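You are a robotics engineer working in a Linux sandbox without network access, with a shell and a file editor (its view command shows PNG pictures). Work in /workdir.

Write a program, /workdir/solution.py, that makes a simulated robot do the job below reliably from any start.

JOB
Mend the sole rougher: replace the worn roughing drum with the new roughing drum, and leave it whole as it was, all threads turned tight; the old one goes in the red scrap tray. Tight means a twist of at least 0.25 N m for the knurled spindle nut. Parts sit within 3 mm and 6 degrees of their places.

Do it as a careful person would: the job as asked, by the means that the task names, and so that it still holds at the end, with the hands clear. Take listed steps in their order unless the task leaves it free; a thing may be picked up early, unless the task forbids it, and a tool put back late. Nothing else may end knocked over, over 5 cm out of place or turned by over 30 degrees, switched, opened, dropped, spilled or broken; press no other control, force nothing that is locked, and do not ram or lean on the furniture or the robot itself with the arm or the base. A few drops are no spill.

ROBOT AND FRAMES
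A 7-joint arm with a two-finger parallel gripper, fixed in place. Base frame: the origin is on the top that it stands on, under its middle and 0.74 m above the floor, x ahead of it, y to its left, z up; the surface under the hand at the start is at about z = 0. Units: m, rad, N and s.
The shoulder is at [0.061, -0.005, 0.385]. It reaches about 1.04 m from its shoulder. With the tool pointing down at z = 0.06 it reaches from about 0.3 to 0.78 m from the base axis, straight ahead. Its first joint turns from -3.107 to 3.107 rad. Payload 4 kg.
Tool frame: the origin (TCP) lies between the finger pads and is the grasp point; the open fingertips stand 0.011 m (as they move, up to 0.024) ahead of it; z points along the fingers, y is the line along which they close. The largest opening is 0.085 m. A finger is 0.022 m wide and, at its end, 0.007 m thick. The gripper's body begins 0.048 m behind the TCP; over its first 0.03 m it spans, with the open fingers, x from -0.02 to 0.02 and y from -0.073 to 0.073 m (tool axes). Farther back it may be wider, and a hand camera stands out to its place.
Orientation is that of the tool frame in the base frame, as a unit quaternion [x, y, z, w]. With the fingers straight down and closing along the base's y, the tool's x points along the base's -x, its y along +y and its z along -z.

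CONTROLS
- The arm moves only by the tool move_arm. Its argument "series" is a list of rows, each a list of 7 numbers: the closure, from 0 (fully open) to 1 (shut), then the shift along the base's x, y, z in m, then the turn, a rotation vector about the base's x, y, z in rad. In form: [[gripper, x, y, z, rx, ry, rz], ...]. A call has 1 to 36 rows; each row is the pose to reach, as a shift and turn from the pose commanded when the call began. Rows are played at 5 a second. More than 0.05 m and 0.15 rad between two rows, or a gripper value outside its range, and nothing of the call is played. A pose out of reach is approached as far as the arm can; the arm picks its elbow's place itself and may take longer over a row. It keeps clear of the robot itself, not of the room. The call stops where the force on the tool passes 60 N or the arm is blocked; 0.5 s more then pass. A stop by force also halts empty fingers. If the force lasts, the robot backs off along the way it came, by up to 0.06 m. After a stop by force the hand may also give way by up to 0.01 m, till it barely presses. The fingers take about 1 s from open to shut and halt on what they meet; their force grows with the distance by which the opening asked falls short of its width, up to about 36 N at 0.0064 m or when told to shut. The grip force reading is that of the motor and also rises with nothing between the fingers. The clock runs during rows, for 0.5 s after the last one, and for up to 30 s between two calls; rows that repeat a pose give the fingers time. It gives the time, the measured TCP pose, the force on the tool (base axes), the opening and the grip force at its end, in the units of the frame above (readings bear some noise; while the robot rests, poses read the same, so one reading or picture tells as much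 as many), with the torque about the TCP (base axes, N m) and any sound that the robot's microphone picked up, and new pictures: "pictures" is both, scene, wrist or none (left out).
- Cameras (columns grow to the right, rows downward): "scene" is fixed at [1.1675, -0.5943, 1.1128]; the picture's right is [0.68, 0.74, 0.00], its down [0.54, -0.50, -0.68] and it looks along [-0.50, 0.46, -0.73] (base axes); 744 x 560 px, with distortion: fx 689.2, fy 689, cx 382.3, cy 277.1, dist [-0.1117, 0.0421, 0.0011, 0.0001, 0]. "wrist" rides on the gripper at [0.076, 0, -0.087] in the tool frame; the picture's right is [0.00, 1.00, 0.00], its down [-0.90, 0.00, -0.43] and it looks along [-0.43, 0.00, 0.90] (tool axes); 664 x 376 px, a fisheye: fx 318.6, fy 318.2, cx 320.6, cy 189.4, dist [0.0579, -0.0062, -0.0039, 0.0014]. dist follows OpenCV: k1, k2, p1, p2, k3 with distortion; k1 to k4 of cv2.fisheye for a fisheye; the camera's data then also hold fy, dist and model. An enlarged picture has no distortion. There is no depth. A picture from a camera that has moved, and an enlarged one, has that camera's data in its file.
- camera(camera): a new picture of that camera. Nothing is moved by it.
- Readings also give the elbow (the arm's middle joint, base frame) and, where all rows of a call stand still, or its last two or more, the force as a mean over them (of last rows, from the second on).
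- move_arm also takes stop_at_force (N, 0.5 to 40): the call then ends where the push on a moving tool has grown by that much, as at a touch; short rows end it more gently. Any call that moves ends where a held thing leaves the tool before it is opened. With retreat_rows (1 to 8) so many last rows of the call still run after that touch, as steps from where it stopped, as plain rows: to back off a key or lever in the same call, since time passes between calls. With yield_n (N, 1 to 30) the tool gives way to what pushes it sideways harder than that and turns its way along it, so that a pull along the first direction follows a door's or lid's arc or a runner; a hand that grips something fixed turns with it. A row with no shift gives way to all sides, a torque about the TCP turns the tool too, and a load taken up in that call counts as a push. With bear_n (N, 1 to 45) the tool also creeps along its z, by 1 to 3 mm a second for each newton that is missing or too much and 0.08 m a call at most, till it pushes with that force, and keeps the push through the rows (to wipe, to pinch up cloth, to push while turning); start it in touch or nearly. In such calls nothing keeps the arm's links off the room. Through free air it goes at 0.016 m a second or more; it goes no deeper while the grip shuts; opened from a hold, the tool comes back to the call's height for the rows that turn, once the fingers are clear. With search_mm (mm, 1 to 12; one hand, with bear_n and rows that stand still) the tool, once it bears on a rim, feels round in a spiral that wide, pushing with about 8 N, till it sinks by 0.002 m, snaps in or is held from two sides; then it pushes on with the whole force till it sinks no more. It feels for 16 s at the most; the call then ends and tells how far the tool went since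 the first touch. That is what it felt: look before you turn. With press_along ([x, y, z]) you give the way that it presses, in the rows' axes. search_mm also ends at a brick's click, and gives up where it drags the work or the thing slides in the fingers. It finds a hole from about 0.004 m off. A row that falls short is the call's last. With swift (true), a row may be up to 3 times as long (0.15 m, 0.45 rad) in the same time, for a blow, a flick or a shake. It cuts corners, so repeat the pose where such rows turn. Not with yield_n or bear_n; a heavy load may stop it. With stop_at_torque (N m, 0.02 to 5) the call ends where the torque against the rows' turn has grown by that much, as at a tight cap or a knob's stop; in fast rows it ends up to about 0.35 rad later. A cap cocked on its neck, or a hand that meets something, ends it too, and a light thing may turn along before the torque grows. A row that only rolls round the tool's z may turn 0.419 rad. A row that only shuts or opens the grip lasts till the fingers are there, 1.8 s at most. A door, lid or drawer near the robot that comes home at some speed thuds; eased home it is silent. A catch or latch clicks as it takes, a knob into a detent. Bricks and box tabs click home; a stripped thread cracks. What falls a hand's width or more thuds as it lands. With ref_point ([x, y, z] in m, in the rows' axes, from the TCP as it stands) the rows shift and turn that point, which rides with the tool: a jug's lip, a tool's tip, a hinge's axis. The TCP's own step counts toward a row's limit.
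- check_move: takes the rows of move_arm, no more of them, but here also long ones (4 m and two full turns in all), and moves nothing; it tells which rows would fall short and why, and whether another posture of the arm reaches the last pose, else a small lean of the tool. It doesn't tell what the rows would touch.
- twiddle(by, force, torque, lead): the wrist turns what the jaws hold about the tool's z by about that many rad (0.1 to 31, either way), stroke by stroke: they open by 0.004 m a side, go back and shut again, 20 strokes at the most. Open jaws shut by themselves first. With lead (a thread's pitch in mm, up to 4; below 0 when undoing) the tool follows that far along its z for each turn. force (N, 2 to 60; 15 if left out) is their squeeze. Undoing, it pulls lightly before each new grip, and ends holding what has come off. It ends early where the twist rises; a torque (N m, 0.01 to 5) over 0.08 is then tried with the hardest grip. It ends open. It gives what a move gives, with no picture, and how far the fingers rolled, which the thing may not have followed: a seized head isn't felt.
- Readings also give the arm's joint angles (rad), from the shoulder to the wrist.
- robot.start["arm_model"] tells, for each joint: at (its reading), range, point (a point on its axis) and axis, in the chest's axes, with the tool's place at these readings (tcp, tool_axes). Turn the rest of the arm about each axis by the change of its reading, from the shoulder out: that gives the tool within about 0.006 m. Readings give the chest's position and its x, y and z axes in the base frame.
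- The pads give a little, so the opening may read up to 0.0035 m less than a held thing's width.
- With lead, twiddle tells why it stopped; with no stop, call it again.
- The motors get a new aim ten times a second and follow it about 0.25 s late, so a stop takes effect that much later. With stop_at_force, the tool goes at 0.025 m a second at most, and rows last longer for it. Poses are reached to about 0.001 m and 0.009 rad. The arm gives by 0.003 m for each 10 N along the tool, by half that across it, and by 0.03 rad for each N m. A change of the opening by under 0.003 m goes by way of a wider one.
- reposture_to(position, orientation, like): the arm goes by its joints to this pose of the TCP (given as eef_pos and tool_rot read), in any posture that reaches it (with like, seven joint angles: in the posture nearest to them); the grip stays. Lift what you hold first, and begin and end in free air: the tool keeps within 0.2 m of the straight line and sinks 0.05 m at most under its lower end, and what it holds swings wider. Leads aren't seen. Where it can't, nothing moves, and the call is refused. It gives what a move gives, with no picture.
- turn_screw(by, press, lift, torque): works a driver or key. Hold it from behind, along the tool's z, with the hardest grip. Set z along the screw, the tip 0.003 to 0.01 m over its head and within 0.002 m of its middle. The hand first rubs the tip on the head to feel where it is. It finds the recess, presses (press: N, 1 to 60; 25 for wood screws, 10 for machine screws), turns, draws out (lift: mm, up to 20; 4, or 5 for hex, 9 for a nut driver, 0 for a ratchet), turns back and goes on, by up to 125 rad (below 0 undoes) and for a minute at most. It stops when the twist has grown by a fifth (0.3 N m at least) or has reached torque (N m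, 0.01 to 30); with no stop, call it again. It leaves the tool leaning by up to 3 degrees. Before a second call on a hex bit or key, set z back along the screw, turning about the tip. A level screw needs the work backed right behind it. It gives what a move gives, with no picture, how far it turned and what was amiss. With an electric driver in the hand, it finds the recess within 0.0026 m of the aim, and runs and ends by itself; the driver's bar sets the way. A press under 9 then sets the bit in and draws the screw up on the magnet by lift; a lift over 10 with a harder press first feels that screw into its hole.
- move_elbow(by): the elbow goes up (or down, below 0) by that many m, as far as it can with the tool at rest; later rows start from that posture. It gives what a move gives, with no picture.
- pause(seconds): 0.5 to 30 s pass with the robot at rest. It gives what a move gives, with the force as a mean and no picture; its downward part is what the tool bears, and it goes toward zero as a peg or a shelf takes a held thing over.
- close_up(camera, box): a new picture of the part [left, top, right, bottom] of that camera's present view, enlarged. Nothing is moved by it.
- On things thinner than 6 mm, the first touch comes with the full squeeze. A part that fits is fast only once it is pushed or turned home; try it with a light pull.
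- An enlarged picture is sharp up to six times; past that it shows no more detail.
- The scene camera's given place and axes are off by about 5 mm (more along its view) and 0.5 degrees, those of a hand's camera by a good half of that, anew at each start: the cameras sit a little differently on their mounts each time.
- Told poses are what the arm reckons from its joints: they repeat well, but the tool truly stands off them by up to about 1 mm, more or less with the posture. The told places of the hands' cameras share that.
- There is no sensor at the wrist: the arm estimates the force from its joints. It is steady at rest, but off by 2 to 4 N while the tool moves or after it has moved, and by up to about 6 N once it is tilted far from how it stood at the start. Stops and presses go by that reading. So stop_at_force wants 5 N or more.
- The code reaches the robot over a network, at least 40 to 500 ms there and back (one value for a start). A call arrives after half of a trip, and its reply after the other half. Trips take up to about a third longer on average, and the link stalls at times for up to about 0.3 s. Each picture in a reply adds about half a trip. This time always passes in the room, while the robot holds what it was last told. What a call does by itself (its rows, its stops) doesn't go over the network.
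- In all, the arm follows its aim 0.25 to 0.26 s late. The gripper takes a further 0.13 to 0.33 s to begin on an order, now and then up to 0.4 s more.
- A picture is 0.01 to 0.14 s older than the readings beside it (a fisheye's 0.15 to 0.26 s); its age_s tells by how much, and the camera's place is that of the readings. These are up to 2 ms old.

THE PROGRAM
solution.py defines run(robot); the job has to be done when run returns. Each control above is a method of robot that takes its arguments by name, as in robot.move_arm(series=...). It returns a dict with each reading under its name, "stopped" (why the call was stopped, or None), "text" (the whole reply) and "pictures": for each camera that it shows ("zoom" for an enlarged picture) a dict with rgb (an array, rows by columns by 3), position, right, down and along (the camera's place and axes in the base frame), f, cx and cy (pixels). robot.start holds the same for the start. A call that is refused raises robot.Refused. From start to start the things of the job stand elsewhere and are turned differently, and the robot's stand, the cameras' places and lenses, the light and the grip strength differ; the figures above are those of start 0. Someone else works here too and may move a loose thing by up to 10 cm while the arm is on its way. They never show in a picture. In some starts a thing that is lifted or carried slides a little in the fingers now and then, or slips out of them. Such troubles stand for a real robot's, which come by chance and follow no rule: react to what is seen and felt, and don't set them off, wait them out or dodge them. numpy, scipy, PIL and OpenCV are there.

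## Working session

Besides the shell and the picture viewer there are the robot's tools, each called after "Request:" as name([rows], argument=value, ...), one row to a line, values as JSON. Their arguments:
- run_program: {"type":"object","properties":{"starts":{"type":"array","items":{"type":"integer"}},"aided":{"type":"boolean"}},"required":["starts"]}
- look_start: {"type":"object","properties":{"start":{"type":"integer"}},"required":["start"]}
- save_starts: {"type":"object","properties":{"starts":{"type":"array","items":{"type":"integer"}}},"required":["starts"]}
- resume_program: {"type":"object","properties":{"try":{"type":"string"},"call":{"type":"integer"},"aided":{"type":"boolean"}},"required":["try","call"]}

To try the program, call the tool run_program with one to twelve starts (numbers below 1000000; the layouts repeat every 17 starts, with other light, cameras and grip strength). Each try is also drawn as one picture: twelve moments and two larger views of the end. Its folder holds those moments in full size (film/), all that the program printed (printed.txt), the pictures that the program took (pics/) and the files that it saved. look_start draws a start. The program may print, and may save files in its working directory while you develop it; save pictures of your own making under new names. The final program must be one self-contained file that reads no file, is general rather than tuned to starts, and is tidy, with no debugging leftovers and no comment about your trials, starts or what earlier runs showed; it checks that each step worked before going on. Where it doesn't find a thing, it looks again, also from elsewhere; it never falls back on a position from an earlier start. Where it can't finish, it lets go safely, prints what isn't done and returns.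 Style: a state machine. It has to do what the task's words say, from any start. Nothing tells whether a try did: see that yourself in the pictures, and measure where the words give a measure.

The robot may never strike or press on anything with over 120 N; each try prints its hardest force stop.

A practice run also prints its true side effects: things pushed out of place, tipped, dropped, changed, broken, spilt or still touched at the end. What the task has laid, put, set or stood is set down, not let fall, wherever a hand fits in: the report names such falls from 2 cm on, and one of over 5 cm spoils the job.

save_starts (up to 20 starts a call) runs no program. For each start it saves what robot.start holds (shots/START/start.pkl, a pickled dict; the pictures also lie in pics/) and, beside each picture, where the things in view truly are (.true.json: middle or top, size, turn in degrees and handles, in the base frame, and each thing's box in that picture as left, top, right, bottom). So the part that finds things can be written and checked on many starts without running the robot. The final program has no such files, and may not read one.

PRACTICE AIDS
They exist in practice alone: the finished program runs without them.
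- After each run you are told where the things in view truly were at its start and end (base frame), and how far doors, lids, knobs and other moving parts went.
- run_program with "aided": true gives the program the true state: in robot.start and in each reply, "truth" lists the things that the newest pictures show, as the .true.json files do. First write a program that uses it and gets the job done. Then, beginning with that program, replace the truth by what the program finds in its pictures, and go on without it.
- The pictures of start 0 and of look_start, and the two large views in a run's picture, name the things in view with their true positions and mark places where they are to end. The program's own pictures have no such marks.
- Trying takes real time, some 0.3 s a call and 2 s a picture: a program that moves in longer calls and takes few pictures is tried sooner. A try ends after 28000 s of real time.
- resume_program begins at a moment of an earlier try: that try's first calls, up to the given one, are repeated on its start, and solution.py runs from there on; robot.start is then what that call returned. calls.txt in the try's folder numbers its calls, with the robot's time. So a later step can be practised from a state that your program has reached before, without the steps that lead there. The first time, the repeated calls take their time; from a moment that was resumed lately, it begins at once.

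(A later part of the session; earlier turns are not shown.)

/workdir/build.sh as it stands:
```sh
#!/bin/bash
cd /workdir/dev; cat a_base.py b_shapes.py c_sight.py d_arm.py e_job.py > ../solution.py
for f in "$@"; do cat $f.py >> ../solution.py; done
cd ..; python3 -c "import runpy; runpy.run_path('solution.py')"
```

View /workdir/runs/034_start411/film.png

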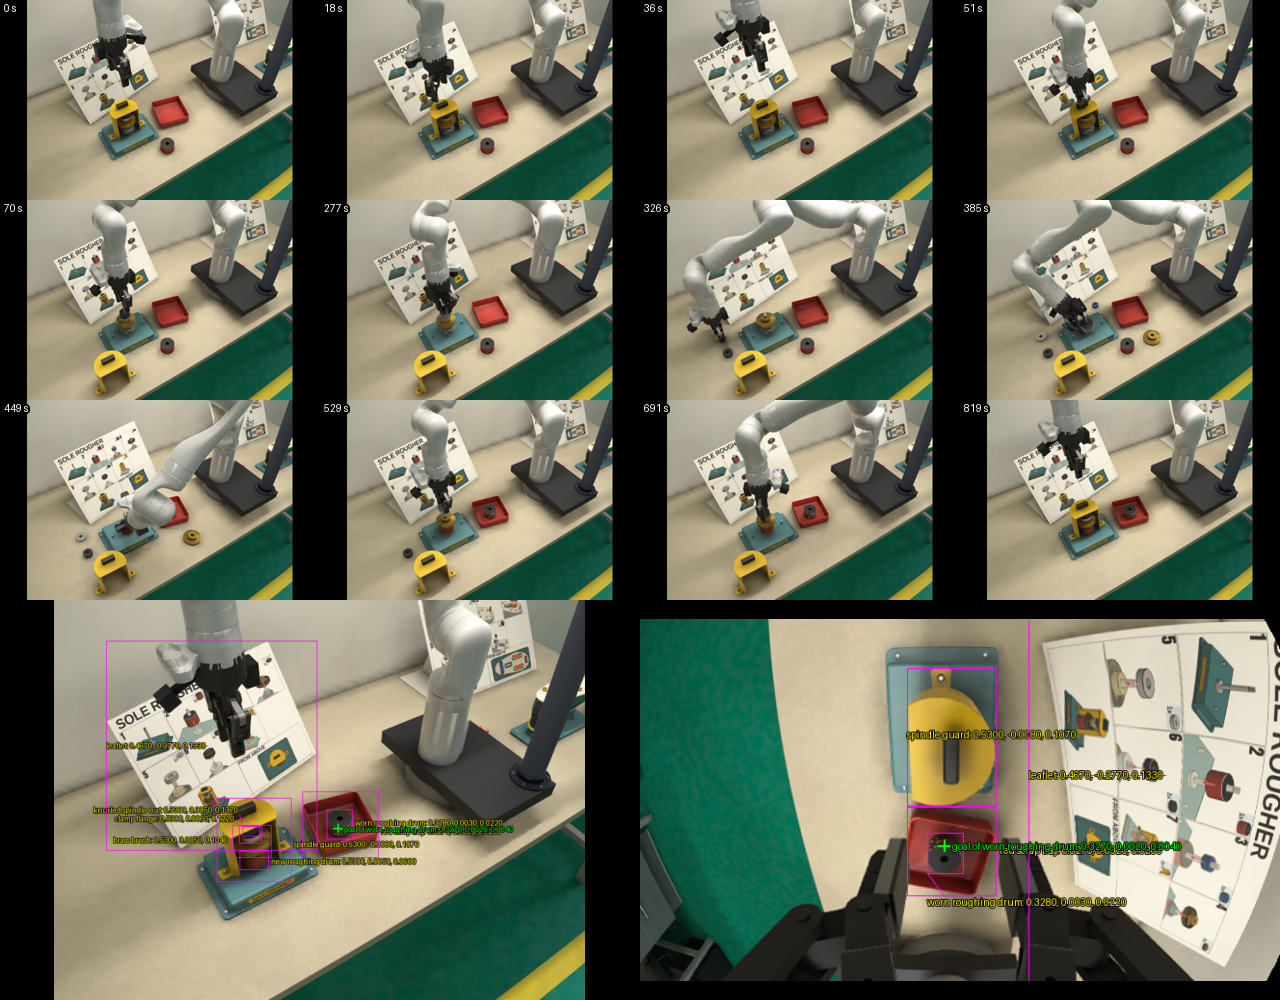

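View /workdir/runs/034_start410/film.png

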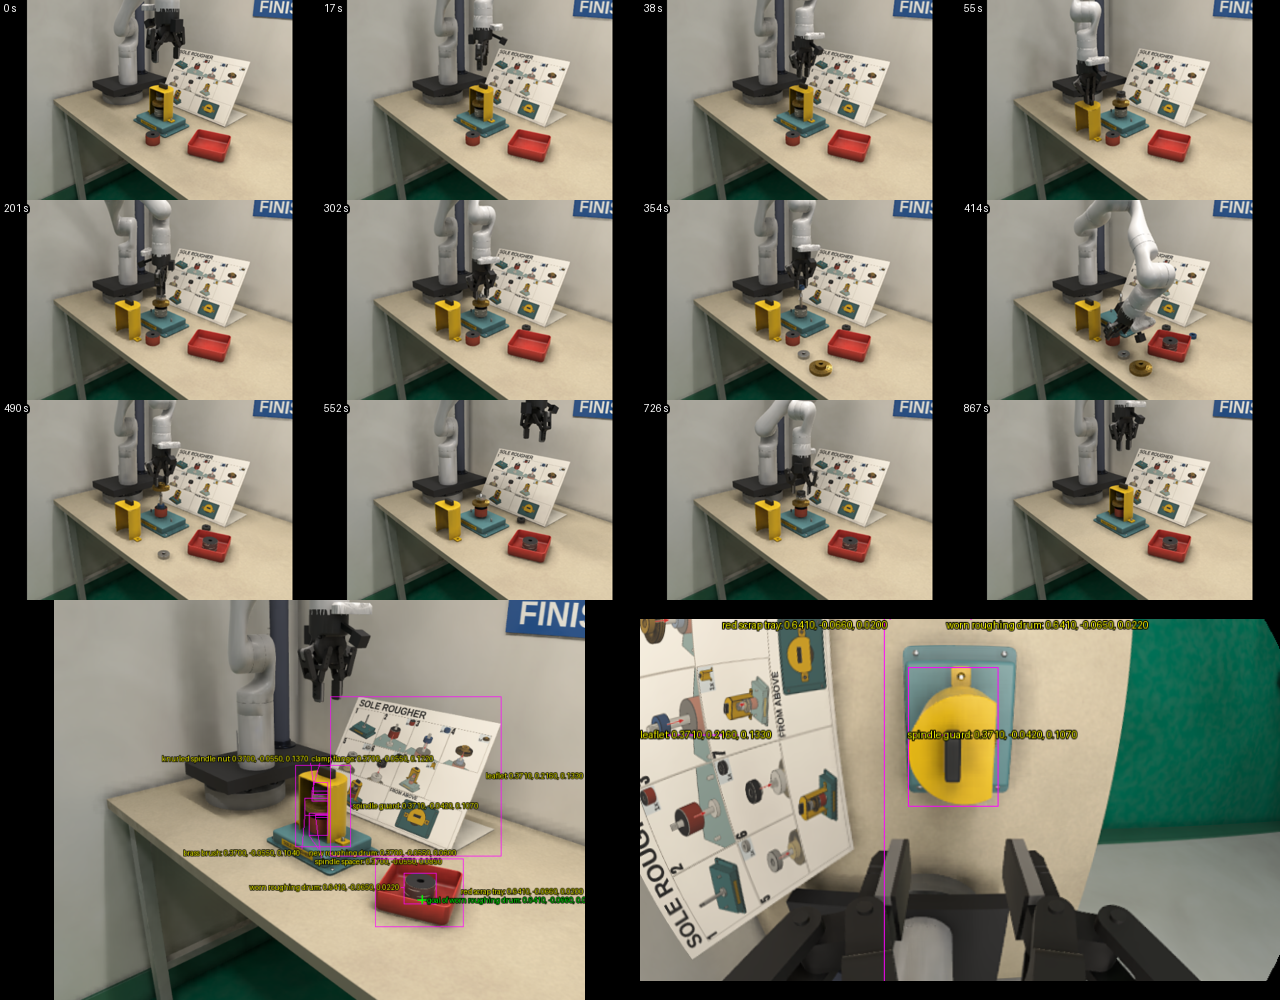

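```bash
cd /workdir; for s in 405 410 411; do echo == $s; ls runs/034_start$s/pics | grep png | tr '\n' ' '; echo; done; sed -n '185,232p' runs/034_start411/calls.txt | tr '\n' ';'; echo; sed -n '225,298p' runs/034_start405/calls.txt | tr '\n' ';'; cat mont.py
```

```text
== 405
000_scene.png 000_wrist.png 006_wrist.png 008_wrist.png 012_wrist.png 016_wrist.png 018_wrist.png 022_scene.png 022_wrist.png 035_wrist.png 039_scene.png 039_wrist.png 042_wrist.png 044_wrist.png 047_wrist.png 059_wrist.png 065_wrist.png 083_wrist.png 089_wrist.png 097_wrist.png 103_wrist.png 110_wrist.png 116_wrist.png 125_wrist.png 130_wrist.png 145_wrist.png 148_wrist.png 152_scene.png 152_wrist.png 154_wrist.png 158_wrist.png 161_wrist.png 167_wrist.png 169_wrist.png 176_wrist.png 183_wrist.png 187_wrist.png 189_wrist.png 196_wrist.png 202_wrist.png 206_wrist.png 208_wrist.png 214_wrist.png 216_wrist.png 222_wrist.png 225_wrist.png 227_wrist.png 234_wrist.png 239_wrist.png 243_wrist.png 245_wrist.png 252_wrist.png 264_wrist.png 269_wrist.png 271_wrist.png 276_wrist.png 279_scene.png 279_wrist.png 281_wrist.png 283_wrist.png 285_wrist.png 289_wrist.png 291_wrist.png 302_wrist.png 305_scene.png 305_wrist.png 307_wrist.png 309_wrist.png 311_wrist.png 315_wrist.png 317_wrist.png 324_wrist.png 331_wrist.png 
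== 410
000_scene.png 000_wrist.png 003_wrist.png 005_wrist.png 009_wrist.png 013_wrist.png 015_wrist.png 019_scene.png 019_wrist.png 030_wrist.png 036_wrist.png 055_wrist.png 060_wrist.png 069_wrist.png 074_wrist.png 083_wrist.png 090_wrist.png 099_wrist.png 104_wrist.png 114_wrist.png 116_wrist.png 121_wrist.png 124_wrist.png 128_wrist.png 130_wrist.png 137_wrist.png 143_wrist.png 147_wrist.png 149_wrist.png 156_wrist.png 162_wrist.png 165_wrist.png 167_wrist.png 175_wrist.png 180_wrist.png 183_wrist.png 185_wrist.png 193_wrist.png 198_wrist.png 201_wrist.png 203_wrist.png 207_wrist.png 211_scene.png 211_wrist.png 213_wrist.png 215_wrist.png 217_wrist.png 221_wrist.png 223_wrist.png 231_wrist.png 243_wrist.png 249_wrist.png 251_wrist.png 258_wrist.png 264_wrist.png 
== 411
000_scene.png 000_wrist.png 006_wrist.png 008_wrist.png 012_wrist.png 017_wrist.png 020_wrist.png 024_scene.png 024_wrist.png 035_wrist.png 041_wrist.png 060_wrist.png 065_wrist.png 070_wrist.png 079_wrist.png 085_wrist.png 094_wrist.png 099_wrist.png 108_wrist.png 113_wrist.png 123_wrist.png 125_wrist.png 130_wrist.png 134_wrist.png 136_wrist.png 143_wrist.png 145_wrist.png 153_wrist.png 160_wrist.png 164_wrist.png 166_wrist.png 173_wrist.png 179_wrist.png 182_wrist.png 184_wrist.png 191_wrist.png 197_wrist.png 200_wrist.png 202_wrist.png 210_wrist.png 215_wrist.png 218_wrist.png 220_wrist.png 226_wrist.png 239_wrist.png 245_wrist.png 248_wrist.png 255_wrist.png 261_wrist.png 
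185 531.4 s move_arm;186 534.3 s move_arm;187 536.0 s move_arm;188 537.7 s move_arm;189 538.8 s move_arm;190 541.1 s move_arm;191 542.0 s move_arm;192 543.0 s move_arm;193 544.5 s move_arm;194 545.5 s move_arm;195 546.6 s move_arm;196 548.7 s move_arm;197 551.0 s move_arm;198 552.5 s move_arm;199 555.9 s move_arm;200 556.9 s move_arm;201 558.0 s move_arm;202 560.0 s move_arm;203 628.7 s twiddle;204 691.3 s twiddle;205 749.7 s twiddle;206 771.1 s twiddle;207 772.6 s move_arm;208 774.3 s move_arm;209 775.4 s move_arm;210 778.5 s move_arm;211 780.1 s move_elbow;212 783.0 s move_arm;213 786.0 s move_arm;214 786.9 s move_arm;215 788.0 s move_arm;216 789.5 s move_arm;217 790.6 s move_arm;218 791.7 s move_arm;219 793.6 s move_arm;220 796.0 s move_arm;221 797.6 s move_arm;222 800.1 s move_arm;223 802.3 s move_arm;224 803.4 s move_arm;225 804.5 s move_arm;226 809.2 s move_arm;227 811.3 s move_arm;228 813.0 s move_arm;229 814.7 s move_arm;230 815.7 s move_arm;231 817.5 s move_arm;232 819.2 s move_arm;
225 702.1 s twiddle;226 765.2 s twiddle;227 836.7 s twiddle;228 845.6 s twiddle;229 847.4 s move_arm;230 849.1 s move_arm;231 850.2 s move_arm;232 853.1 s move_arm;233 855.5 s move_arm;234 858.1 s move_arm;235 859.0 s move_arm;236 860.1 s move_arm;237 861.6 s move_arm;238 862.7 s move_arm;239 865.0 s move_arm;240 866.4 s move_arm;241 869.2 s move_arm;242 871.6 s move_arm;243 872.7 s move_arm;244 875.7 s move_arm;245 878.5 s move_arm;246 879.6 s move_arm;247 892.7 s move_arm;248 893.8 s move_arm;249 897.0 s move_arm;250 898.1 s move_arm;251 901.3 s move_arm;252 902.3 s move_arm;253 907.9 s move_arm;254 910.4 s move_arm;255 911.3 s move_arm;256 912.4 s move_arm;257 913.9 s move_arm;258 915.0 s move_arm;259 916.2 s move_arm;260 918.3 s move_arm;261 920.2 s move_arm;262 921.6 s move_arm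;263 923.8 s move_arm;264 925.6 s move_arm;265 926.9 s move_arm;266 929.5 s move_arm;267 931.8 s move_arm;268 932.9 s move_arm;269 935.9 s move_arm;270 938.6 s move_arm;271 939.6 s move_arm;272 952.1 s move_arm;273 953.2 s move_arm;274 956.4 s move_arm;275 957.5 s move_arm;276 960.7 s move_arm;277 961.7 s move_arm;278 967.3 s move_arm;279 969.8 s move_arm;280 970.6 s move_arm;281 971.7 s move_arm;282 973.5 s move_arm;283 974.5 s move_arm;284 975.8 s move_arm;285 977.8 s move_arm;286 979.9 s move_arm;287 981.4 s move_arm;288 983.9 s move_arm;289 986.4 s move_arm;290 987.4 s move_arm;291 988.6 s move_arm;292 993.3 s move_arm;293 995.3 s move_arm;294 997.0 s move_arm;295 998.6 s move_arm;296 999.7 s move_arm;297 1001.5 s move_arm;298 1003.2 s move_arm;import sys,cv2,numpy as np
out=sys.argv[1]; cols=int(sys.argv[2]); w=int(sys.argv[3]); fs=sys.argv[4:]
ims=[cv2.imread(f) for f in fs]
ims=[cv2.resize(i,(w,int(i.shape[0]*w/i.shape[1])),interpolation=cv2.INTER_AREA if i.shape[1]>w else cv2.INTER_CUBIC) for i in ims]
h=max(i.shape[0] for i in ims)
t=[]
for i,f in zip(ims,fs):
    c=np.zeros((h,w,3),np.uint8); c[:i.shape[0]]=i
    cv2.putText(c,'/'.join(f.split('/')[-3:]).replace('/pics','')[-34:],(3,13),0,0.45,(255,0,255),1); t.append(c)
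while len(t)%cols: t.append(t[0]*0)
cv2.imwrite(out,np.vstack([np.hstack(t[i:i+cols]) for i in range(0,len(t),cols)]))
```

```bash
cd /workdir; P=runs/034_start405/pics; python3 mont.py /tmp/a.png 3 500 $P/065_wrist.png $P/269_wrist.png $P/271_wrist.png $P/279_scene.png $P/289_wrist.png $P/291_wrist.png $P/302_wrist.png $P/305_scene.png $P/315_wrist.png
P=runs/034_start410/pics; Q=runs/034_start411/pics; python3 mont.py /tmp/b.png 3 500 $P/060_wrist.png $P/201_wrist.png $P/203_wrist.png $P/211_scene.png $P/221_wrist.png $P/223_wrist.png $Q/060_wrist.png $Q/065_wrist.png $Q/070_wrist.png
```

```text
(no output)
```

View /tmp/a.png

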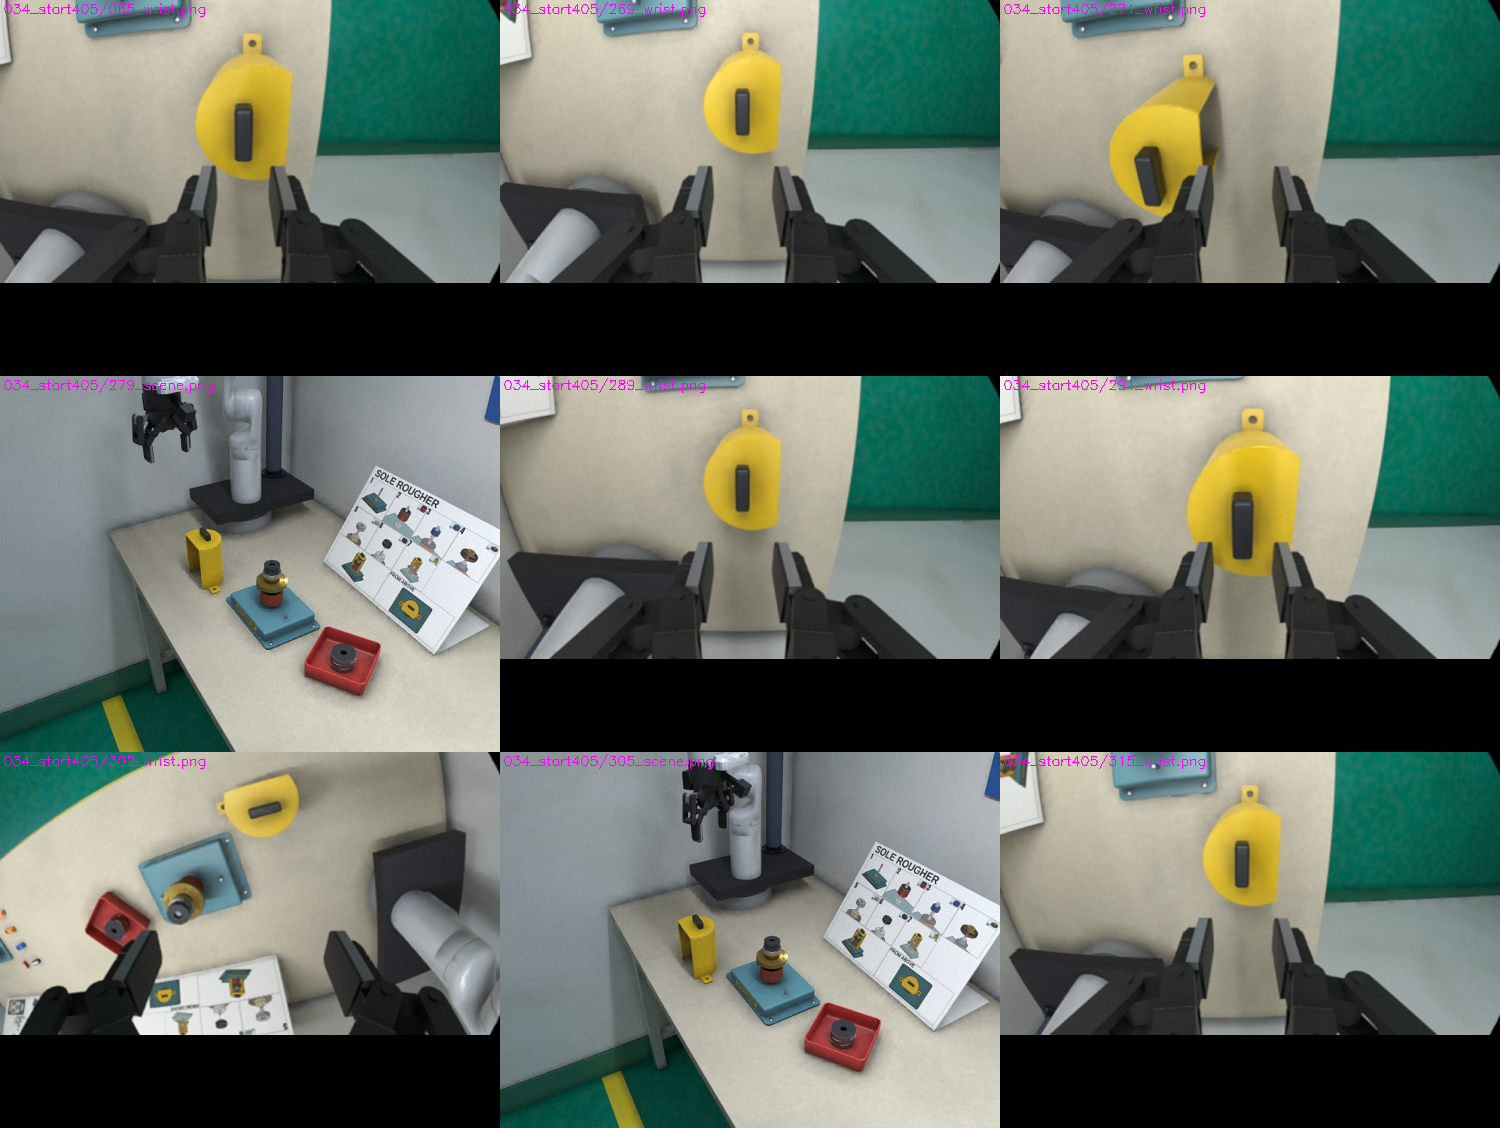

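View /tmp/b.png

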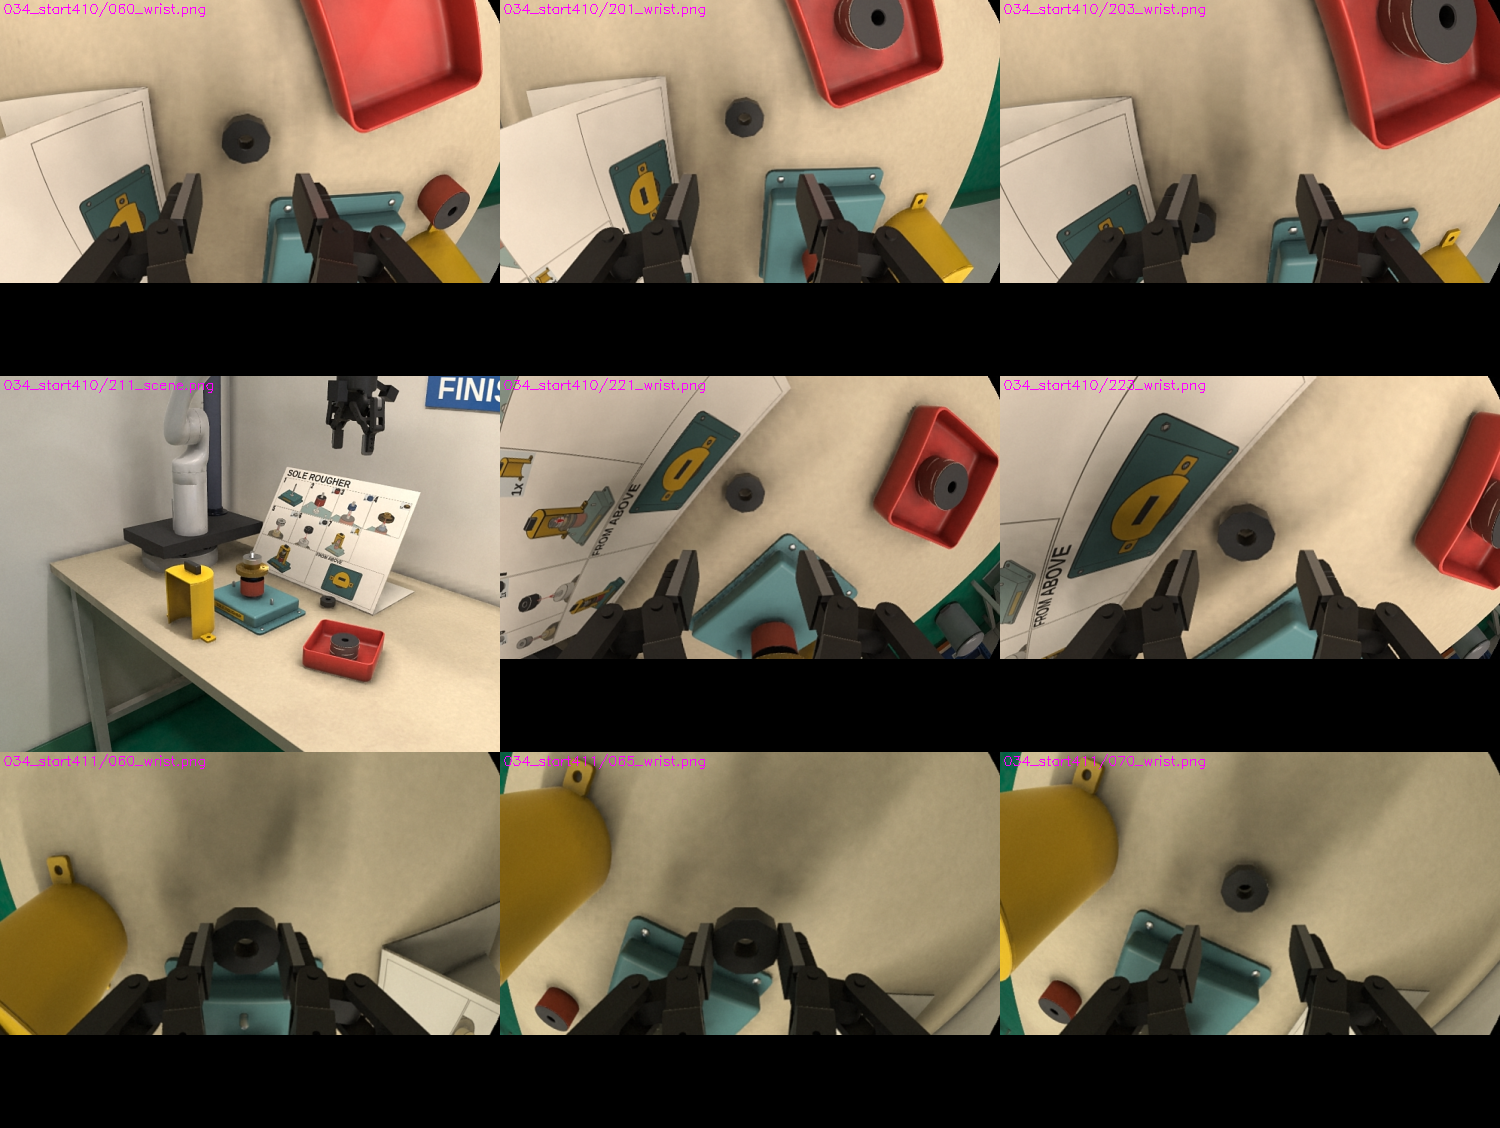

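```bash
cd /workdir; cat dev/z_log.py; cat tr.sh seg.sh; cat dev/z_drop.py dev/z_guard.py; df -h /workdir | tail -1; du -sh runs
```

```text
# ---- DEV ONLY
import json as _json, time as _time, pickle as _pickle
np.set_printoptions(precision=1,suppress=True,linewidth=200)
_N={'guard':'spindle guard','spindle nut':'knurled spindle nut','clamp flange':'clamp flange','brass brush':'brass brush','spacer':'spindle spacer','worn drum':'worn roughing drum','new drum':'new roughing drum'}
_LIMIT=400
class _Tap:
    def __init__(s,r):
        s.r=r; s.start=r.start; s.Refused=r.Refused; s.log=[]; s.tag='start'; s.n=0; s.out=open('trace.txt','w'); s.truth=None; s.note(r.start)
    def note(s,x):
        if x.get('pictures'):
            s.truth=x.get('truth')
            s.log.append(dict(tag=s.tag,call=s.n,tool=frame(x['eef_pos'],Rotation.from_quat(x['tool_rot']).as_rotvec()).tolist(),w=x['opening'],cams=list(x['pictures']),truth=x.get('truth')))
            _json.dump(s.log,open('log.json','w'))
    def say(s,*a): print(*a,file=s.out,flush=True)
    def __getattr__(s,name):
        def call(**k):
            assert s.n<_LIMIT,'too many calls'
            x=getattr(s.r,name)(**k); s.n+=1; s.note(x)
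            extra=[l[:150] for l in x['text'].split('\n') if l and not l.startswith('joints allow') and l.split(':')[0] not in ('mean force','time_s','eef_pos','tool_rot','contact_force','moment','opening','grasp_force','joint angles','elbow','chest position','chest axes')]
            s.say(f"  {s.n} {name}[{len(k.get('series',[]))}{' '+k['pictures'] if 'pictures' in k else ''}] t={x['time_s']} p={x['eef_pos']} F={x['contact_force']} w={x['opening']} g={x['grasp_force']} q={np.round(x['joint angles'],2).tolist()}",extra or '')
            return x
        return call
    def err(s,part,pose):
        if pose is None: return 'none'
        for t in s.truth or []:
            if t['name']==_N[part.name]:
                return f"err={(apply(pose,part.shape.middle)-t['centre'])*1e3} lean={np.degrees(lean_of(pose)):.1f}/{t['tilt']}"+(f" yaw={np.degrees(wrap((yaw_of(pose)-np.radians(t['yaw']))*2*np.pi/part.period))*part.period/2/np.pi:.1f}" if part.period else '')
        return f'at={pose[:3,3]*1e3} lean={np.degrees(lean_of(pose)):.1f}'
def _wrap(cls,name,before=None,after=None):
    f=getattr(cls,name)
    def g(self,*a,**k):
        if before: before(self,*a)
        r=f(self,*a,**k)
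        if after: after(self,r,*a)
        return r
    setattr(cls,name,g)
def _hook(tap):
    for st in State:
        if st is not State.DONE:
            def b(m,st=st):
                tap.tag=st.name.lower()+' '+(m.part.name if m.steps else ''); tap.say('STATE',tap.tag,m.steps[0][1] if m.steps else '')
                if st is State.GRASP: tap.say('  grip cost %.2f'%m.grip.cost,np.round(joints_for(m.grip.tool),2).tolist())
            _wrap(Mending,st.name.lower(),b)
    _wrap(Mending,'sight',lambda m,v:dump('sight',m,v),lambda m,r,v:tap.say(f'  SIGHT {tap.tag} {r.rating:.2f}',tap.err(m.part,r.pose)))
    def bf(m,views,*a): dump('fallen',m,None,views=[(v.lens,v.pose,v.open) for v in views],args=a)
    _wrap(Mending,'find_fallen',bf,lambda m,r,*a:(tap.say(f'  FALLEN {tap.tag} {best_of(r).rating:.2f}',tap.err(m.part,best_of(r).pose)),))
    def dump(kind,m,v,**k):
        pic={a:b for a,b in m.arm.reading['pictures']['wrist'].items()}
        _pickle.dump(dict(pic=pic,tool=m.arm.tool,w=m.arm.reading['opening'],mount=m.arm.mount,gains=m.arm.gains,part=m.part.name,goal=m.steps[0][1],tag=tap.tag,call=tap.n,truth=tap.truth,machine=m.machine,tray=m.tray,leaflet=m.leaflet,places={p.name:q for p,q in m.places.items()},hold=int(m.grip is not None and m.grip.hold is not m.part.holds[0]),**k),open(f'{kind}_{tap.n:03d}.pkl','wb'))
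    def bh(m,v): m._h=m.held; dump('held',m,v,held=m.held)
    _wrap(Mending,'measure_held',bh,lambda m,r,v:tap.say(f'  HELD {tap.tag} {r:.2f} shift={(m.held-m._h)[:3,3]*1e3}',tap.err(m.part,m.arm.tool@m.held)))
    _wrap(Mending,'calibrate',None,lambda m,r,v:tap.say('  CAL',m.machine[:3,3]*1e3,'%.2f'%np.degrees(yaw_of(m.machine)),m.arm.mount[:3,3]*1e3,np.round(np.degrees(turn_between(np.eye(4),m.arm.mount)),2).tolist(),tap.err(guard,raised(m.machine,.034))))
    _wrap(Mending,'survey',None,lambda m,r:tap.say('  SURVEY tray',m.tray[:3,3]*1e3,'leaflet',None if m.leaflet is None else m.leaflet[:3,3]*1e3,'drum',m.places[new_drum][:3,3]*1e3,'gains',m.arm.gains['wrist']*100,m.arm.gains['scene']*100))
    _wrap(Mending,'recover',lambda m,st,e:(tap.say('SETBACK',st,repr(e)),print('call',tap.n,end=' ')))
    _wrap(Arm,'unwind',lambda a,h:tap.say('  UNWIND'))
def run(robot):
    tap=_Tap(robot); _hook(tap); m=Mending(tap); m.run(); tap.say('END',m.steps==[]); print('cpu %.0f'%_time.process_time())
#!/bin/bash
grep -v '^  [0-9]* \(move_arm\|twiddle\|move_elbow\|reposture\)' $1/trace.txt | grep -v '^STATE \(choose\|lift\|carry\|grasp\|release\|lower\)' | cut -c1-${2:-200}
#!/bin/bash
# seg.sh run from to
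awk -v a=$2 -v b=$3 '/^  [0-9]+ /{n=$1} n>=a && n<=b' $1/trace.txt | grep -v '^STATE choose' | sed 's/stopped in row \([0-9]*\): the force on the tool changed.*/TOUCH \1/' | ( [ -z "$4" ] && sed 's/ q=\[[^]]*\]//' || cat ) | cut -c1-330

# ---- DEV ONLY: deliberate drops
_LIMIT=900
_run0=run
_ODDS=lambda part: 0.0 if part is guard else 0.6
_PHASES=(.3,.6,.1)
def run(robot):
    rng=np.random.default_rng(int(abs(robot.start['pictures']['scene']['position'][0])*1e6))
    st=dict(m=None,plan={},arm=None)
    play0=Arm.play
    def armed(name):
        f=getattr(Mending,name)
        def g(m):
            st['m']=m; key=len(m.steps)
            if key not in st['plan']: st['plan'][key]=rng.choice(['lift','carry','lower'],p=_PHASES) if rng.random()<_ODDS(m.part) else None
            st['arm']=name if st['plan'][key]==name else None
            try: return f(m)
            finally: st['arm']=None
        setattr(Mending,name,g)
    for n in ('lift','carry','lower'): armed(n)
    def play(a,poses,**o):
        if st['arm'] and a.held_width and (len(poses)>2 or st['arm']=='lower'):
            name=st['arm']; st['arm']=None; st['plan'][len(st['m'].steps)]=None
            k=int(rng.integers(max(1,int(.6*len(poses))) if name=='lift' else 1,len(poses)+1)); play0(a,poses[:k],**o)
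            w=a.held_width; a.set_fingers(w+.006); print('DROP',name,st['m'].part.name,np.round(a.aim[:3,3],3).tolist(),end=' ')
            raise Dropped('let fall')
        return play0(a,poses,**o)
    Arm.play=play
    _run0(robot)
STEPS=[(guard,ASIDE),(guard,SEATED)]*3
_ODDS=lambda part:1.0
_PHASES=(.45,.4,.15)
/dev/vda        252G  6.5G   75G   9% /
4.9G	runs
```

```bash
cd /workdir; sed -i 's/^_LIMIT=400/_LIMIT=800/' dev/z_log.py; ./build.sh z_log
```

```text
(no output)
```

Request:
run_program(starts=[411,420,421,422,423,424,425,426,427,428,429,430], aided=true)

```text
start 411: the program ran to its end; ended at 1689 s after 534 calls; force stops 0; side effects: none; picture: runs/035_start411/film.png
truly, at the start (base frame, m): new roughing drum middle [0.43, 0.142, 0.018], turned -99.0 degrees; brass brush middle [0.53, 0.005, 0.104], turned -180.0 degrees; clamp flange middle [0.53, 0.005, 0.122], turned -180.0 degrees; spindle guard middle [0.53, -0.008, 0.107], turned 180.0 degrees; knurled spindle nut middle [0.53, 0.005, 0.137], turned -180.0 degrees; worn roughing drum middle [0.53, 0.005, 0.06], turned -180.0 degrees; red scrap tray top [0.327, 0.002, 0.004], turned 167.0 degrees; red scrap tray middle [0.327, 0.002, 0.02], turned 167.0 degrees; leaflet middle [0.467, -0.277, 0.133], turned -165.0 degrees
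truly, at the end (base frame, m): new roughing drum middle [0.429, 0.144, 0.018], turned -98.0 degrees; spindle spacer middle [0.53, 0.005, 0.085], turned -180.0 degrees; brass brush middle [0.468, 0.116, 0.019], turned -154.0 degrees; clamp flange middle [0.7, -0.085, 0.006], turned 180.0 degrees; spindle guard middle [0.709, 0.17, 0.073], turned -177.0 degrees; knurled spindle nut middle [0.701, 0.005, 0.009], turned 0.0 degrees; worn roughing drum middle [0.53, 0.005, 0.06], turned -180.0 degrees; red scrap tray top [0.327, 0.002, 0.004], turned 167.0 degrees; red scrap tray middle [0.327, 0.002, 0.02], turned 167.0 degrees
call 69 carry (brass brush): it has left the fingers
call 115 approach (brass brush): it is not where it was
call 146 approach (brass brush): it is not where it was
call 182 approach (brass brush): it is not where it was
call 211 approach (brass brush): it is not where it was
call 258 approach (brass brush): it is not where it was
call 296 approach (brass brush): it is not where it was
call 343 approach (brass brush): it is not where it was
call 402 approach (brass brush): it is not where it was
call 437 approach (brass brush): it is not where it was
call 532 approach (brass brush): it is not where it was
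Not done: the brass brush is not laid aside.
Not done: the spacer is not laid aside.
Not done: the worn drum is not put in the scrap tray.
Not done: the new drum is not fitted to the machine.
Not done: the spacer is not fitted to the machine.
Not done: the brass brush is not fitted to the machine.
Not done: the clamp flange is not fitted to the machine.
Not done: the spindle nut is not fitted to the machine.
Not done: the guard is not fitted to the machine.
cpu 381

start 420: the program ran to its end; ended at 815 s after 223 calls; force stops 0; side effects: none; picture: runs/035_start420/film.png
truly, at the start (base frame, m): new roughing drum middle [0.538, -0.026, 0.018], turned 121.0 degrees; brass brush middle [0.32, 0.145, 0.104], turned 0.0 degrees; clamp flange middle [0.32, 0.145, 0.122], turned 0.0 degrees; spindle guard middle [0.32, 0.158, 0.107], turned 0.0 degrees; knurled spindle nut middle [0.32, 0.145, 0.137], turned 0.0 degrees; worn roughing drum middle [0.32, 0.145, 0.06], turned 0.0 degrees; red scrap tray top [0.541, 0.121, 0.004], turned -9.0 degrees; leaflet middle [0.239, 0.359, 0.133], turned -6.0 degrees; red scrap tray middle [0.541, 0.121, 0.02], turned -9.0 degrees
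truly, at the end (base frame, m): new roughing drum middle [0.32, 0.145, 0.06], turned -162.0 degrees; brass brush middle [0.32, 0.145, 0.104], turned -8.0 degrees; clamp flange middle [0.32, 0.145, 0.122], turned -8.0 degrees; spindle guard middle [0.321, 0.158, 0.107], turned 0.0 degrees; knurled spindle nut middle [0.32, 0.145, 0.137], turned 139.0 degrees; worn roughing drum middle [0.542, 0.123, 0.022], turned 45.0 degrees; red scrap tray top [0.542, 0.121, 0.004], turned -9.0 degrees; leaflet middle [0.239, 0.359, 0.133], turned -6.0 degrees; red scrap tray middle [0.542, 0.121, 0.02], turned -9.0 degrees
The sole rougher is mended.
cpu 17

start 421: the program ran to its end; ended at 177 s after 67 calls; force stops 0; side effects: none; picture: runs/035_start421/film.png
truly, at the start (base frame, m): new roughing drum middle [0.592, -0.395, 0.018], turned -122.0 degrees; brass brush middle [0.42, -0.205, 0.104], turned 0.0 degrees; clamp flange middle [0.42, -0.205, 0.122], turned 0.0 degrees; spindle guard middle [0.42, -0.192, 0.107], turned 0.0 degrees; knurled spindle nut middle [0.42, -0.205, 0.137], turned 0.0 degrees; worn roughing drum middle [0.42, -0.205, 0.06], turned 0.0 degrees; red scrap tray top [0.701, -0.207, 0.004], turned 171.0 degrees; leaflet middle [0.454, 0.036, 0.133], turned -13.0 degrees
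truly, at the end (base frame, m): new roughing drum middle [0.592, -0.395, 0.018], turned -122.0 degrees; brass brush middle [0.42, -0.205, 0.104], turned 0.0 degrees; clamp flange middle [0.42, -0.205, 0.122], turned 0.0 degrees; spindle guard middle [0.42, -0.192, 0.107], turned 0.0 degrees; knurled spindle nut middle [0.42, -0.205, 0.137], turned 0.0 degrees; worn roughing drum middle [0.42, -0.205, 0.06], turned 0.0 degrees; red scrap tray top [0.701, -0.207, 0.004], turned 171.0 degrees; leaflet middle [0.454, 0.036, 0.133], turned -13.0 degrees
call 2 survey (guard): there is no clear way
call 8 survey (guard): there is no clear way
call 15 survey (guard): there is no clear way
call 21 survey (guard): there is no clear way
call 27 survey (guard): there is no clear way
call 33 survey (guard): there is no clear way
call 40 survey (guard): there is no clear way
call 46 survey (guard): there is no clear way
call 52 survey (guard): there is no clear way
call 59 survey (guard): there is no clear way
call 66 survey (guard): there is no clear way
Not done: the guard is not laid aside.
Not done: the spindle nut is not laid aside.
Not done: the clamp flange is not laid aside.
Not done: the brass brush is not laid aside.
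Not done: the spacer is not laid aside.
Not done: the worn drum is not put in the scrap tray.
Not done: the new drum is not fitted to the machine.
Not done: the spacer is not fitted to the machine.
Not done: the brass brush is not fitted to the machine.
Not done: the clamp flange is not fitted to the machine.
Not done: the spindle nut is not fitted to the machine.
Not done: the guard is not fitted to the machine.
cpu 24

start 422: the program ran to its end; ended at 833 s after 224 calls; force stops 0; side effects: none; picture: runs/035_start422/film.png
truly, at the start (base frame, m): new roughing drum middle [0.641, -0.338, 0.018], turned -46.0 degrees; brass brush middle [0.47, -0.155, 0.104], turned 0.0 degrees; clamp flange middle [0.47, -0.155, 0.122], turned 0.0 degrees; spindle guard middle [0.47, -0.142, 0.107], turned 0.0 degrees; knurled spindle nut middle [0.47, -0.155, 0.137], turned 0.0 degrees; worn roughing drum middle [0.47, -0.155, 0.06], turned 0.0 degrees; red scrap tray top [0.692, -0.114, 0.004], turned 123.0 degrees; leaflet middle [0.567, 0.178, 0.133], turned -1.0 degrees
truly, at the end (base frame, m): new roughing drum middle [0.47, -0.155, 0.06], turned 14.0 degrees; brass brush middle [0.469, -0.155, 0.104], turned -2.0 degrees; clamp flange middle [0.47, -0.155, 0.122], turned 0.0 degrees; spindle guard middle [0.47, -0.142, 0.107], turned 0.0 degrees; knurled spindle nut middle [0.47, -0.155, 0.137], turned 142.0 degrees; worn roughing drum middle [0.694, -0.116, 0.022], turned -135.0 degrees; red scrap tray top [0.694, -0.115, 0.004], turned 122.0 degrees; red scrap tray middle [0.694, -0.115, 0.02], turned 122.0 degrees; leaflet middle [0.567, 0.178, 0.133], turned -1.0 degrees
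The sole rougher is mended.
cpu 18

start 423: the program ran to its end; ended at 767 s after 219 calls; force stops 0; side effects: none; picture: runs/035_start423/film.png
truly, at the start (base frame, m): new roughing drum middle [0.513, -0.067, 0.018], turned 141.0 degrees; brass brush middle [0.449, -0.159, 0.104], turned 135.0 degrees; clamp flange middle [0.449, -0.159, 0.122], turned 135.0 degrees; spindle guard middle [0.44, -0.168, 0.107], turned 135.0 degrees; knurled spindle nut middle [0.449, -0.159, 0.137], turned 135.0 degrees; worn roughing drum middle [0.449, -0.159, 0.06], turned 135.0 degrees; red scrap tray top [0.368, 0.015, 0.004], turned 127.0 degrees; red scrap tray middle [0.368, 0.015, 0.02], turned 127.0 degrees
truly, at the end (base frame, m): new roughing drum middle [0.45, -0.159, 0.06], turned 96.0 degrees; brass brush middle [0.449, -0.159, 0.104], turned 128.0 degrees; clamp flange middle [0.449, -0.159, 0.122], turned 128.0 degrees; spindle guard middle [0.44, -0.169, 0.107], turned 135.0 degrees; knurled spindle nut middle [0.449, -0.159, 0.137], turned -105.0 degrees; worn roughing drum middle [0.367, 0.015, 0.022], turned -180.0 degrees; red scrap tray top [0.368, 0.015, 0.004], turned 127.0 degrees; leaflet middle [0.3, -0.345, 0.133], turned 127.0 degrees; red scrap tray middle [0.368, 0.015, 0.02], turned 127.0 degrees
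The sole rougher is mended.
cpu 20

start 424: the program ran to its end; ended at 807 s after 225 calls; force stops 0; side effects: none; picture: runs/035_start424/film.png
truly, at the start (base frame, m): new roughing drum middle [0.693, -0.154, 0.018], turned 52.0 degrees; brass brush middle [0.42, -0.055, 0.104], turned 0.0 degrees; clamp flange middle [0.42, -0.055, 0.122], turned 0.0 degrees; spindle guard middle [0.42, -0.042, 0.107], turned 0.0 degrees; knurled spindle nut middle [0.42, -0.055, 0.137], turned 0.0 degrees; worn roughing drum middle [0.42, -0.055, 0.06], turned 0.0 degrees; red scrap tray top [0.694, -0.026, 0.004], turned -3.0 degrees
truly, at the end (base frame, m): new roughing drum middle [0.42, -0.056, 0.06], turned -50.0 degrees; brass brush middle [0.42, -0.056, 0.104], turned 2.0 degrees; clamp flange middle [0.42, -0.055, 0.122], turned -3.0 degrees; spindle guard middle [0.42, -0.042, 0.107], turned 0.0 degrees; knurled spindle nut middle [0.42, -0.055, 0.137], turned 117.0 degrees; worn roughing drum middle [0.696, -0.025, 0.022], turned 105.0 degrees; red scrap tray top [0.695, -0.027, 0.004], turned -3.0 degrees; leaflet middle [0.399, 0.229, 0.133], turned -6.0 degrees; red scrap tray middle [0.695, -0.027, 0.02], turned -3.0 degrees
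The sole rougher is mended.
cpu 18

start 425: the program ran to its end; ended at 817 s after 226 calls; force stops 0; side effects: none; picture: runs/035_start425/film.png
truly, at the start (base frame, m): new roughing drum middle [0.633, -0.118, 0.018], turned -74.0 degrees; brass brush middle [0.47, -0.005, 0.104], turned 0.0 degrees; clamp flange middle [0.47, -0.005, 0.122], turned 0.0 degrees; spindle guard middle [0.47, 0.008, 0.107], turned 0.0 degrees; knurled spindle nut middle [0.47, -0.005, 0.137], turned 0.0 degrees; worn roughing drum middle [0.47, -0.005, 0.06], turned 0.0 degrees; red scrap tray top [0.72, 0.052, 0.004], turned 14.0 degrees; leaflet middle [0.485, 0.279, 0.133], turned 3.0 degrees
truly, at the end (base frame, m): new roughing drum middle [0.47, -0.005, 0.06], turned 104.0 degrees; brass brush middle [0.469, -0.005, 0.104], turned -1.0 degrees; clamp flange middle [0.469, -0.006, 0.122], turned -1.0 degrees; spindle guard middle [0.47, 0.008, 0.107], turned 0.0 degrees; knurled spindle nut middle [0.47, -0.005, 0.137], turned 151.0 degrees; worn roughing drum middle [0.72, 0.05, 0.022], turned 31.0 degrees; red scrap tray top [0.721, 0.052, 0.004], turned 14.0 degrees; leaflet middle [0.485, 0.279, 0.133], turned 3.0 degrees; red scrap tray middle [0.721, 0.052, 0.02], turned 14.0 degrees
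The sole rougher is mended.
cpu 20

start 426: the program ran to its end; ended at 803 s after 221 calls; force stops 0; side effects: none; picture: runs/035_start426/film.png
truly, at the start (base frame, m): new roughing drum middle [0.505, -0.136, 0.018], turned -64.0 degrees; brass brush middle [0.37, -0.005, 0.104], turned 0.0 degrees; clamp flange middle [0.37, -0.005, 0.122], turned 0.0 degrees; spindle guard middle [0.37, 0.008, 0.107], turned 0.0 degrees; knurled spindle nut middle [0.37, -0.005, 0.137], turned 0.0 degrees; worn roughing drum middle [0.37, -0.005, 0.06], turned 0.0 degrees; red scrap tray top [0.742, -0.086, 0.004], turned 27.0 degrees; leaflet middle [0.36, 0.201, 0.133], turned 2.0 degrees
truly, at the end (base frame, m): new roughing drum middle [0.37, -0.005, 0.06], turned -11.0 degrees; brass brush middle [0.37, -0.005, 0.104], turned -1.0 degrees; clamp flange middle [0.369, -0.005, 0.122], turned -2.0 degrees; spindle guard middle [0.37, 0.008, 0.107], turned 0.0 degrees; knurled spindle nut middle [0.37, -0.005, 0.137], turned -79.0 degrees; worn roughing drum middle [0.74, -0.087, 0.022], turned -150.0 degrees; red scrap tray top [0.743, -0.086, 0.004], turned 27.0 degrees; leaflet middle [0.36, 0.201, 0.133], turned 2.0 degrees
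The sole rougher is mended.
cpu 17

start 427: the program ran to its end; ended at 808 s after 224 calls; force stops 0; side effects: none; picture: runs/035_start427/film.png
truly, at the start (base frame, m): new roughing drum middle [0.466, -0.184, 0.018], turned 53.0 degrees; brass brush middle [0.37, -0.055, 0.104], turned 0.0 degrees; clamp flange middle [0.37, -0.055, 0.122], turned 0.0 degrees; spindle guard middle [0.37, -0.042, 0.107], turned 0.0 degrees; knurled spindle nut middle [0.37, -0.055, 0.137], turned 0.0 degrees; worn roughing drum middle [0.37, -0.055, 0.06], turned 0.0 degrees; red scrap tray top [0.64, -0.065, 0.004], turned 23.0 degrees; leaflet middle [0.371, 0.216, 0.133], turned 0.0 degrees
truly, at the end (base frame, m): new roughing drum middle [0.37, -0.055, 0.06], turned 107.0 degrees; brass brush middle [0.37, -0.055, 0.104], turned 2.0 degrees; clamp flange middle [0.37, -0.055, 0.122], turned 20.0 degrees; spindle guard middle [0.371, -0.042, 0.107], turned 0.0 degrees; knurled spindle nut middle [0.37, -0.055, 0.137], turned 145.0 degrees; worn roughing drum middle [0.64, -0.066, 0.022], turned -61.0 degrees; red scrap tray top [0.641, -0.065, 0.004], turned 23.0 degrees; leaflet middle [0.371, 0.216, 0.133], turned 0.0 degrees; red scrap tray middle [0.641, -0.065, 0.02], turned 23.0 degrees
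The sole rougher is mended.
cpu 19

start 428: the program ran to its end; ended at 1609 s after 499 calls; force stops 0; side effects: none; picture: runs/035_start428/film.png
truly, at the start (base frame, m): new roughing drum middle [0.43, 0.142, 0.018], turned -99.0 degrees; brass brush middle [0.53, 0.005, 0.104], turned -180.0 degrees; clamp flange middle [0.53, 0.005, 0.122], turned -180.0 degrees; spindle guard middle [0.53, -0.008, 0.107], turned 180.0 degrees; knurled spindle nut middle [0.53, 0.005, 0.137], turned -180.0 degrees; worn roughing drum middle [0.53, 0.005, 0.06], turned -180.0 degrees; red scrap tray top [0.327, 0.002, 0.004], turned 167.0 degrees; leaflet middle [0.467, -0.277, 0.133], turned -165.0 degrees
truly, at the end (base frame, m): new roughing drum middle [0.53, 0.005, 0.06], turned 171.0 degrees; brass brush middle [0.53, 0.005, 0.104], turned 179.0 degrees; clamp flange middle [0.529, 0.005, 0.122], turned 165.0 degrees; spindle guard middle [0.531, -0.008, 0.107], turned 180.0 degrees; knurled spindle nut middle [0.53, 0.005, 0.137], turned 66.0 degrees; worn roughing drum middle [0.327, 0.003, 0.022], turned -60.0 degrees; red scrap tray top [0.327, 0.002, 0.004], turned 167.0 degrees; leaflet middle [0.467, -0.277, 0.133], turned -165.0 degrees; red scrap tray middle [0.327, 0.002, 0.02], turned 167.0 degrees
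call 186 carry (spindle nut): it has left the fingers
call 363 approach (spindle nut): it is not where it was
call 381 approach (spindle nut): it is not where it was
call 408 approach (spindle nut): it is not where it was
call 441 release (spindle nut): it is not seen where it was put
The sole rougher is mended.
cpu 245

start 429: the program ran to its end; ended at 808 s after 221 calls; force stops 0; side effects: none; picture: runs/035_start429/film.png
truly, at the start (base frame, m): new roughing drum middle [0.329, 0.013, 0.018], turned -68.0 degrees; brass brush middle [0.48, -0.145, 0.104], turned -180.0 degrees; clamp flange middle [0.48, -0.145, 0.122], turned -180.0 degrees; spindle guard middle [0.48, -0.158, 0.107], turned 180.0 degrees; knurled spindle nut middle [0.48, -0.145, 0.137], turned -180.0 degrees; worn roughing drum middle [0.48, -0.145, 0.06], turned -180.0 degrees; red scrap tray top [0.238, -0.232, 0.004], turned 165.0 degrees
truly, at the end (base frame, m): new roughing drum middle [0.48, -0.145, 0.06], turned -109.0 degrees; brass brush middle [0.48, -0.145, 0.104], turned 179.0 degrees; clamp flange middle [0.48, -0.145, 0.122], turned 177.0 degrees; spindle guard middle [0.48, -0.158, 0.107], turned 180.0 degrees; knurled spindle nut middle [0.48, -0.145, 0.137], turned -50.0 degrees; worn roughing drum middle [0.238, -0.233, 0.022], turned 120.0 degrees; red scrap tray top [0.238, -0.232, 0.004], turned 165.0 degrees; leaflet middle [0.611, -0.367, 0.133], turned 171.0 degrees; red scrap tray middle [0.238, -0.232, 0.02], turned 165.0 degrees
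The sole rougher is mended.
cpu 20

start 430: the program ran to its end; ended at 861 s after 217 calls; force stops 0; side effects: none; picture: runs/035_start430/film.png
truly, at the start (base frame, m): new roughing drum middle [0.202, -0.403, 0.018], turned -38.0 degrees; brass brush middle [0.005, -0.53, 0.104], turned 90.0 degrees; clamp flange middle [0.005, -0.53, 0.122], turned 90.0 degrees; spindle guard middle [-0.008, -0.53, 0.107], turned 90.0 degrees; knurled spindle nut middle [0.005, -0.53, 0.137], turned 90.0 degrees; worn roughing drum middle [0.005, -0.53, 0.06], turned 90.0 degrees; red scrap tray top [0.01, -0.33, 0.004], turned 100.0 degrees
truly, at the end (base frame, m): new roughing drum middle [0.005, -0.529, 0.06], turned -136.0 degrees; brass brush middle [0.005, -0.53, 0.104], turned 89.0 degrees; clamp flange middle [0.005, -0.53, 0.122], turned 89.0 degrees; spindle guard middle [-0.008, -0.53, 0.107], turned 90.0 degrees; knurled spindle nut middle [0.005, -0.53, 0.137], turned -120.0 degrees; worn roughing drum middle [0.01, -0.331, 0.022], turned 180.0 degrees; red scrap tray top [0.01, -0.329, 0.004], turned 100.0 degrees; leaflet middle [-0.24, -0.649, 0.133], turned 81.0 degrees; red scrap tray middle [0.01, -0.329, 0.02], turned 100.0 degrees
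The sole rougher is mended.
cpu 18
```

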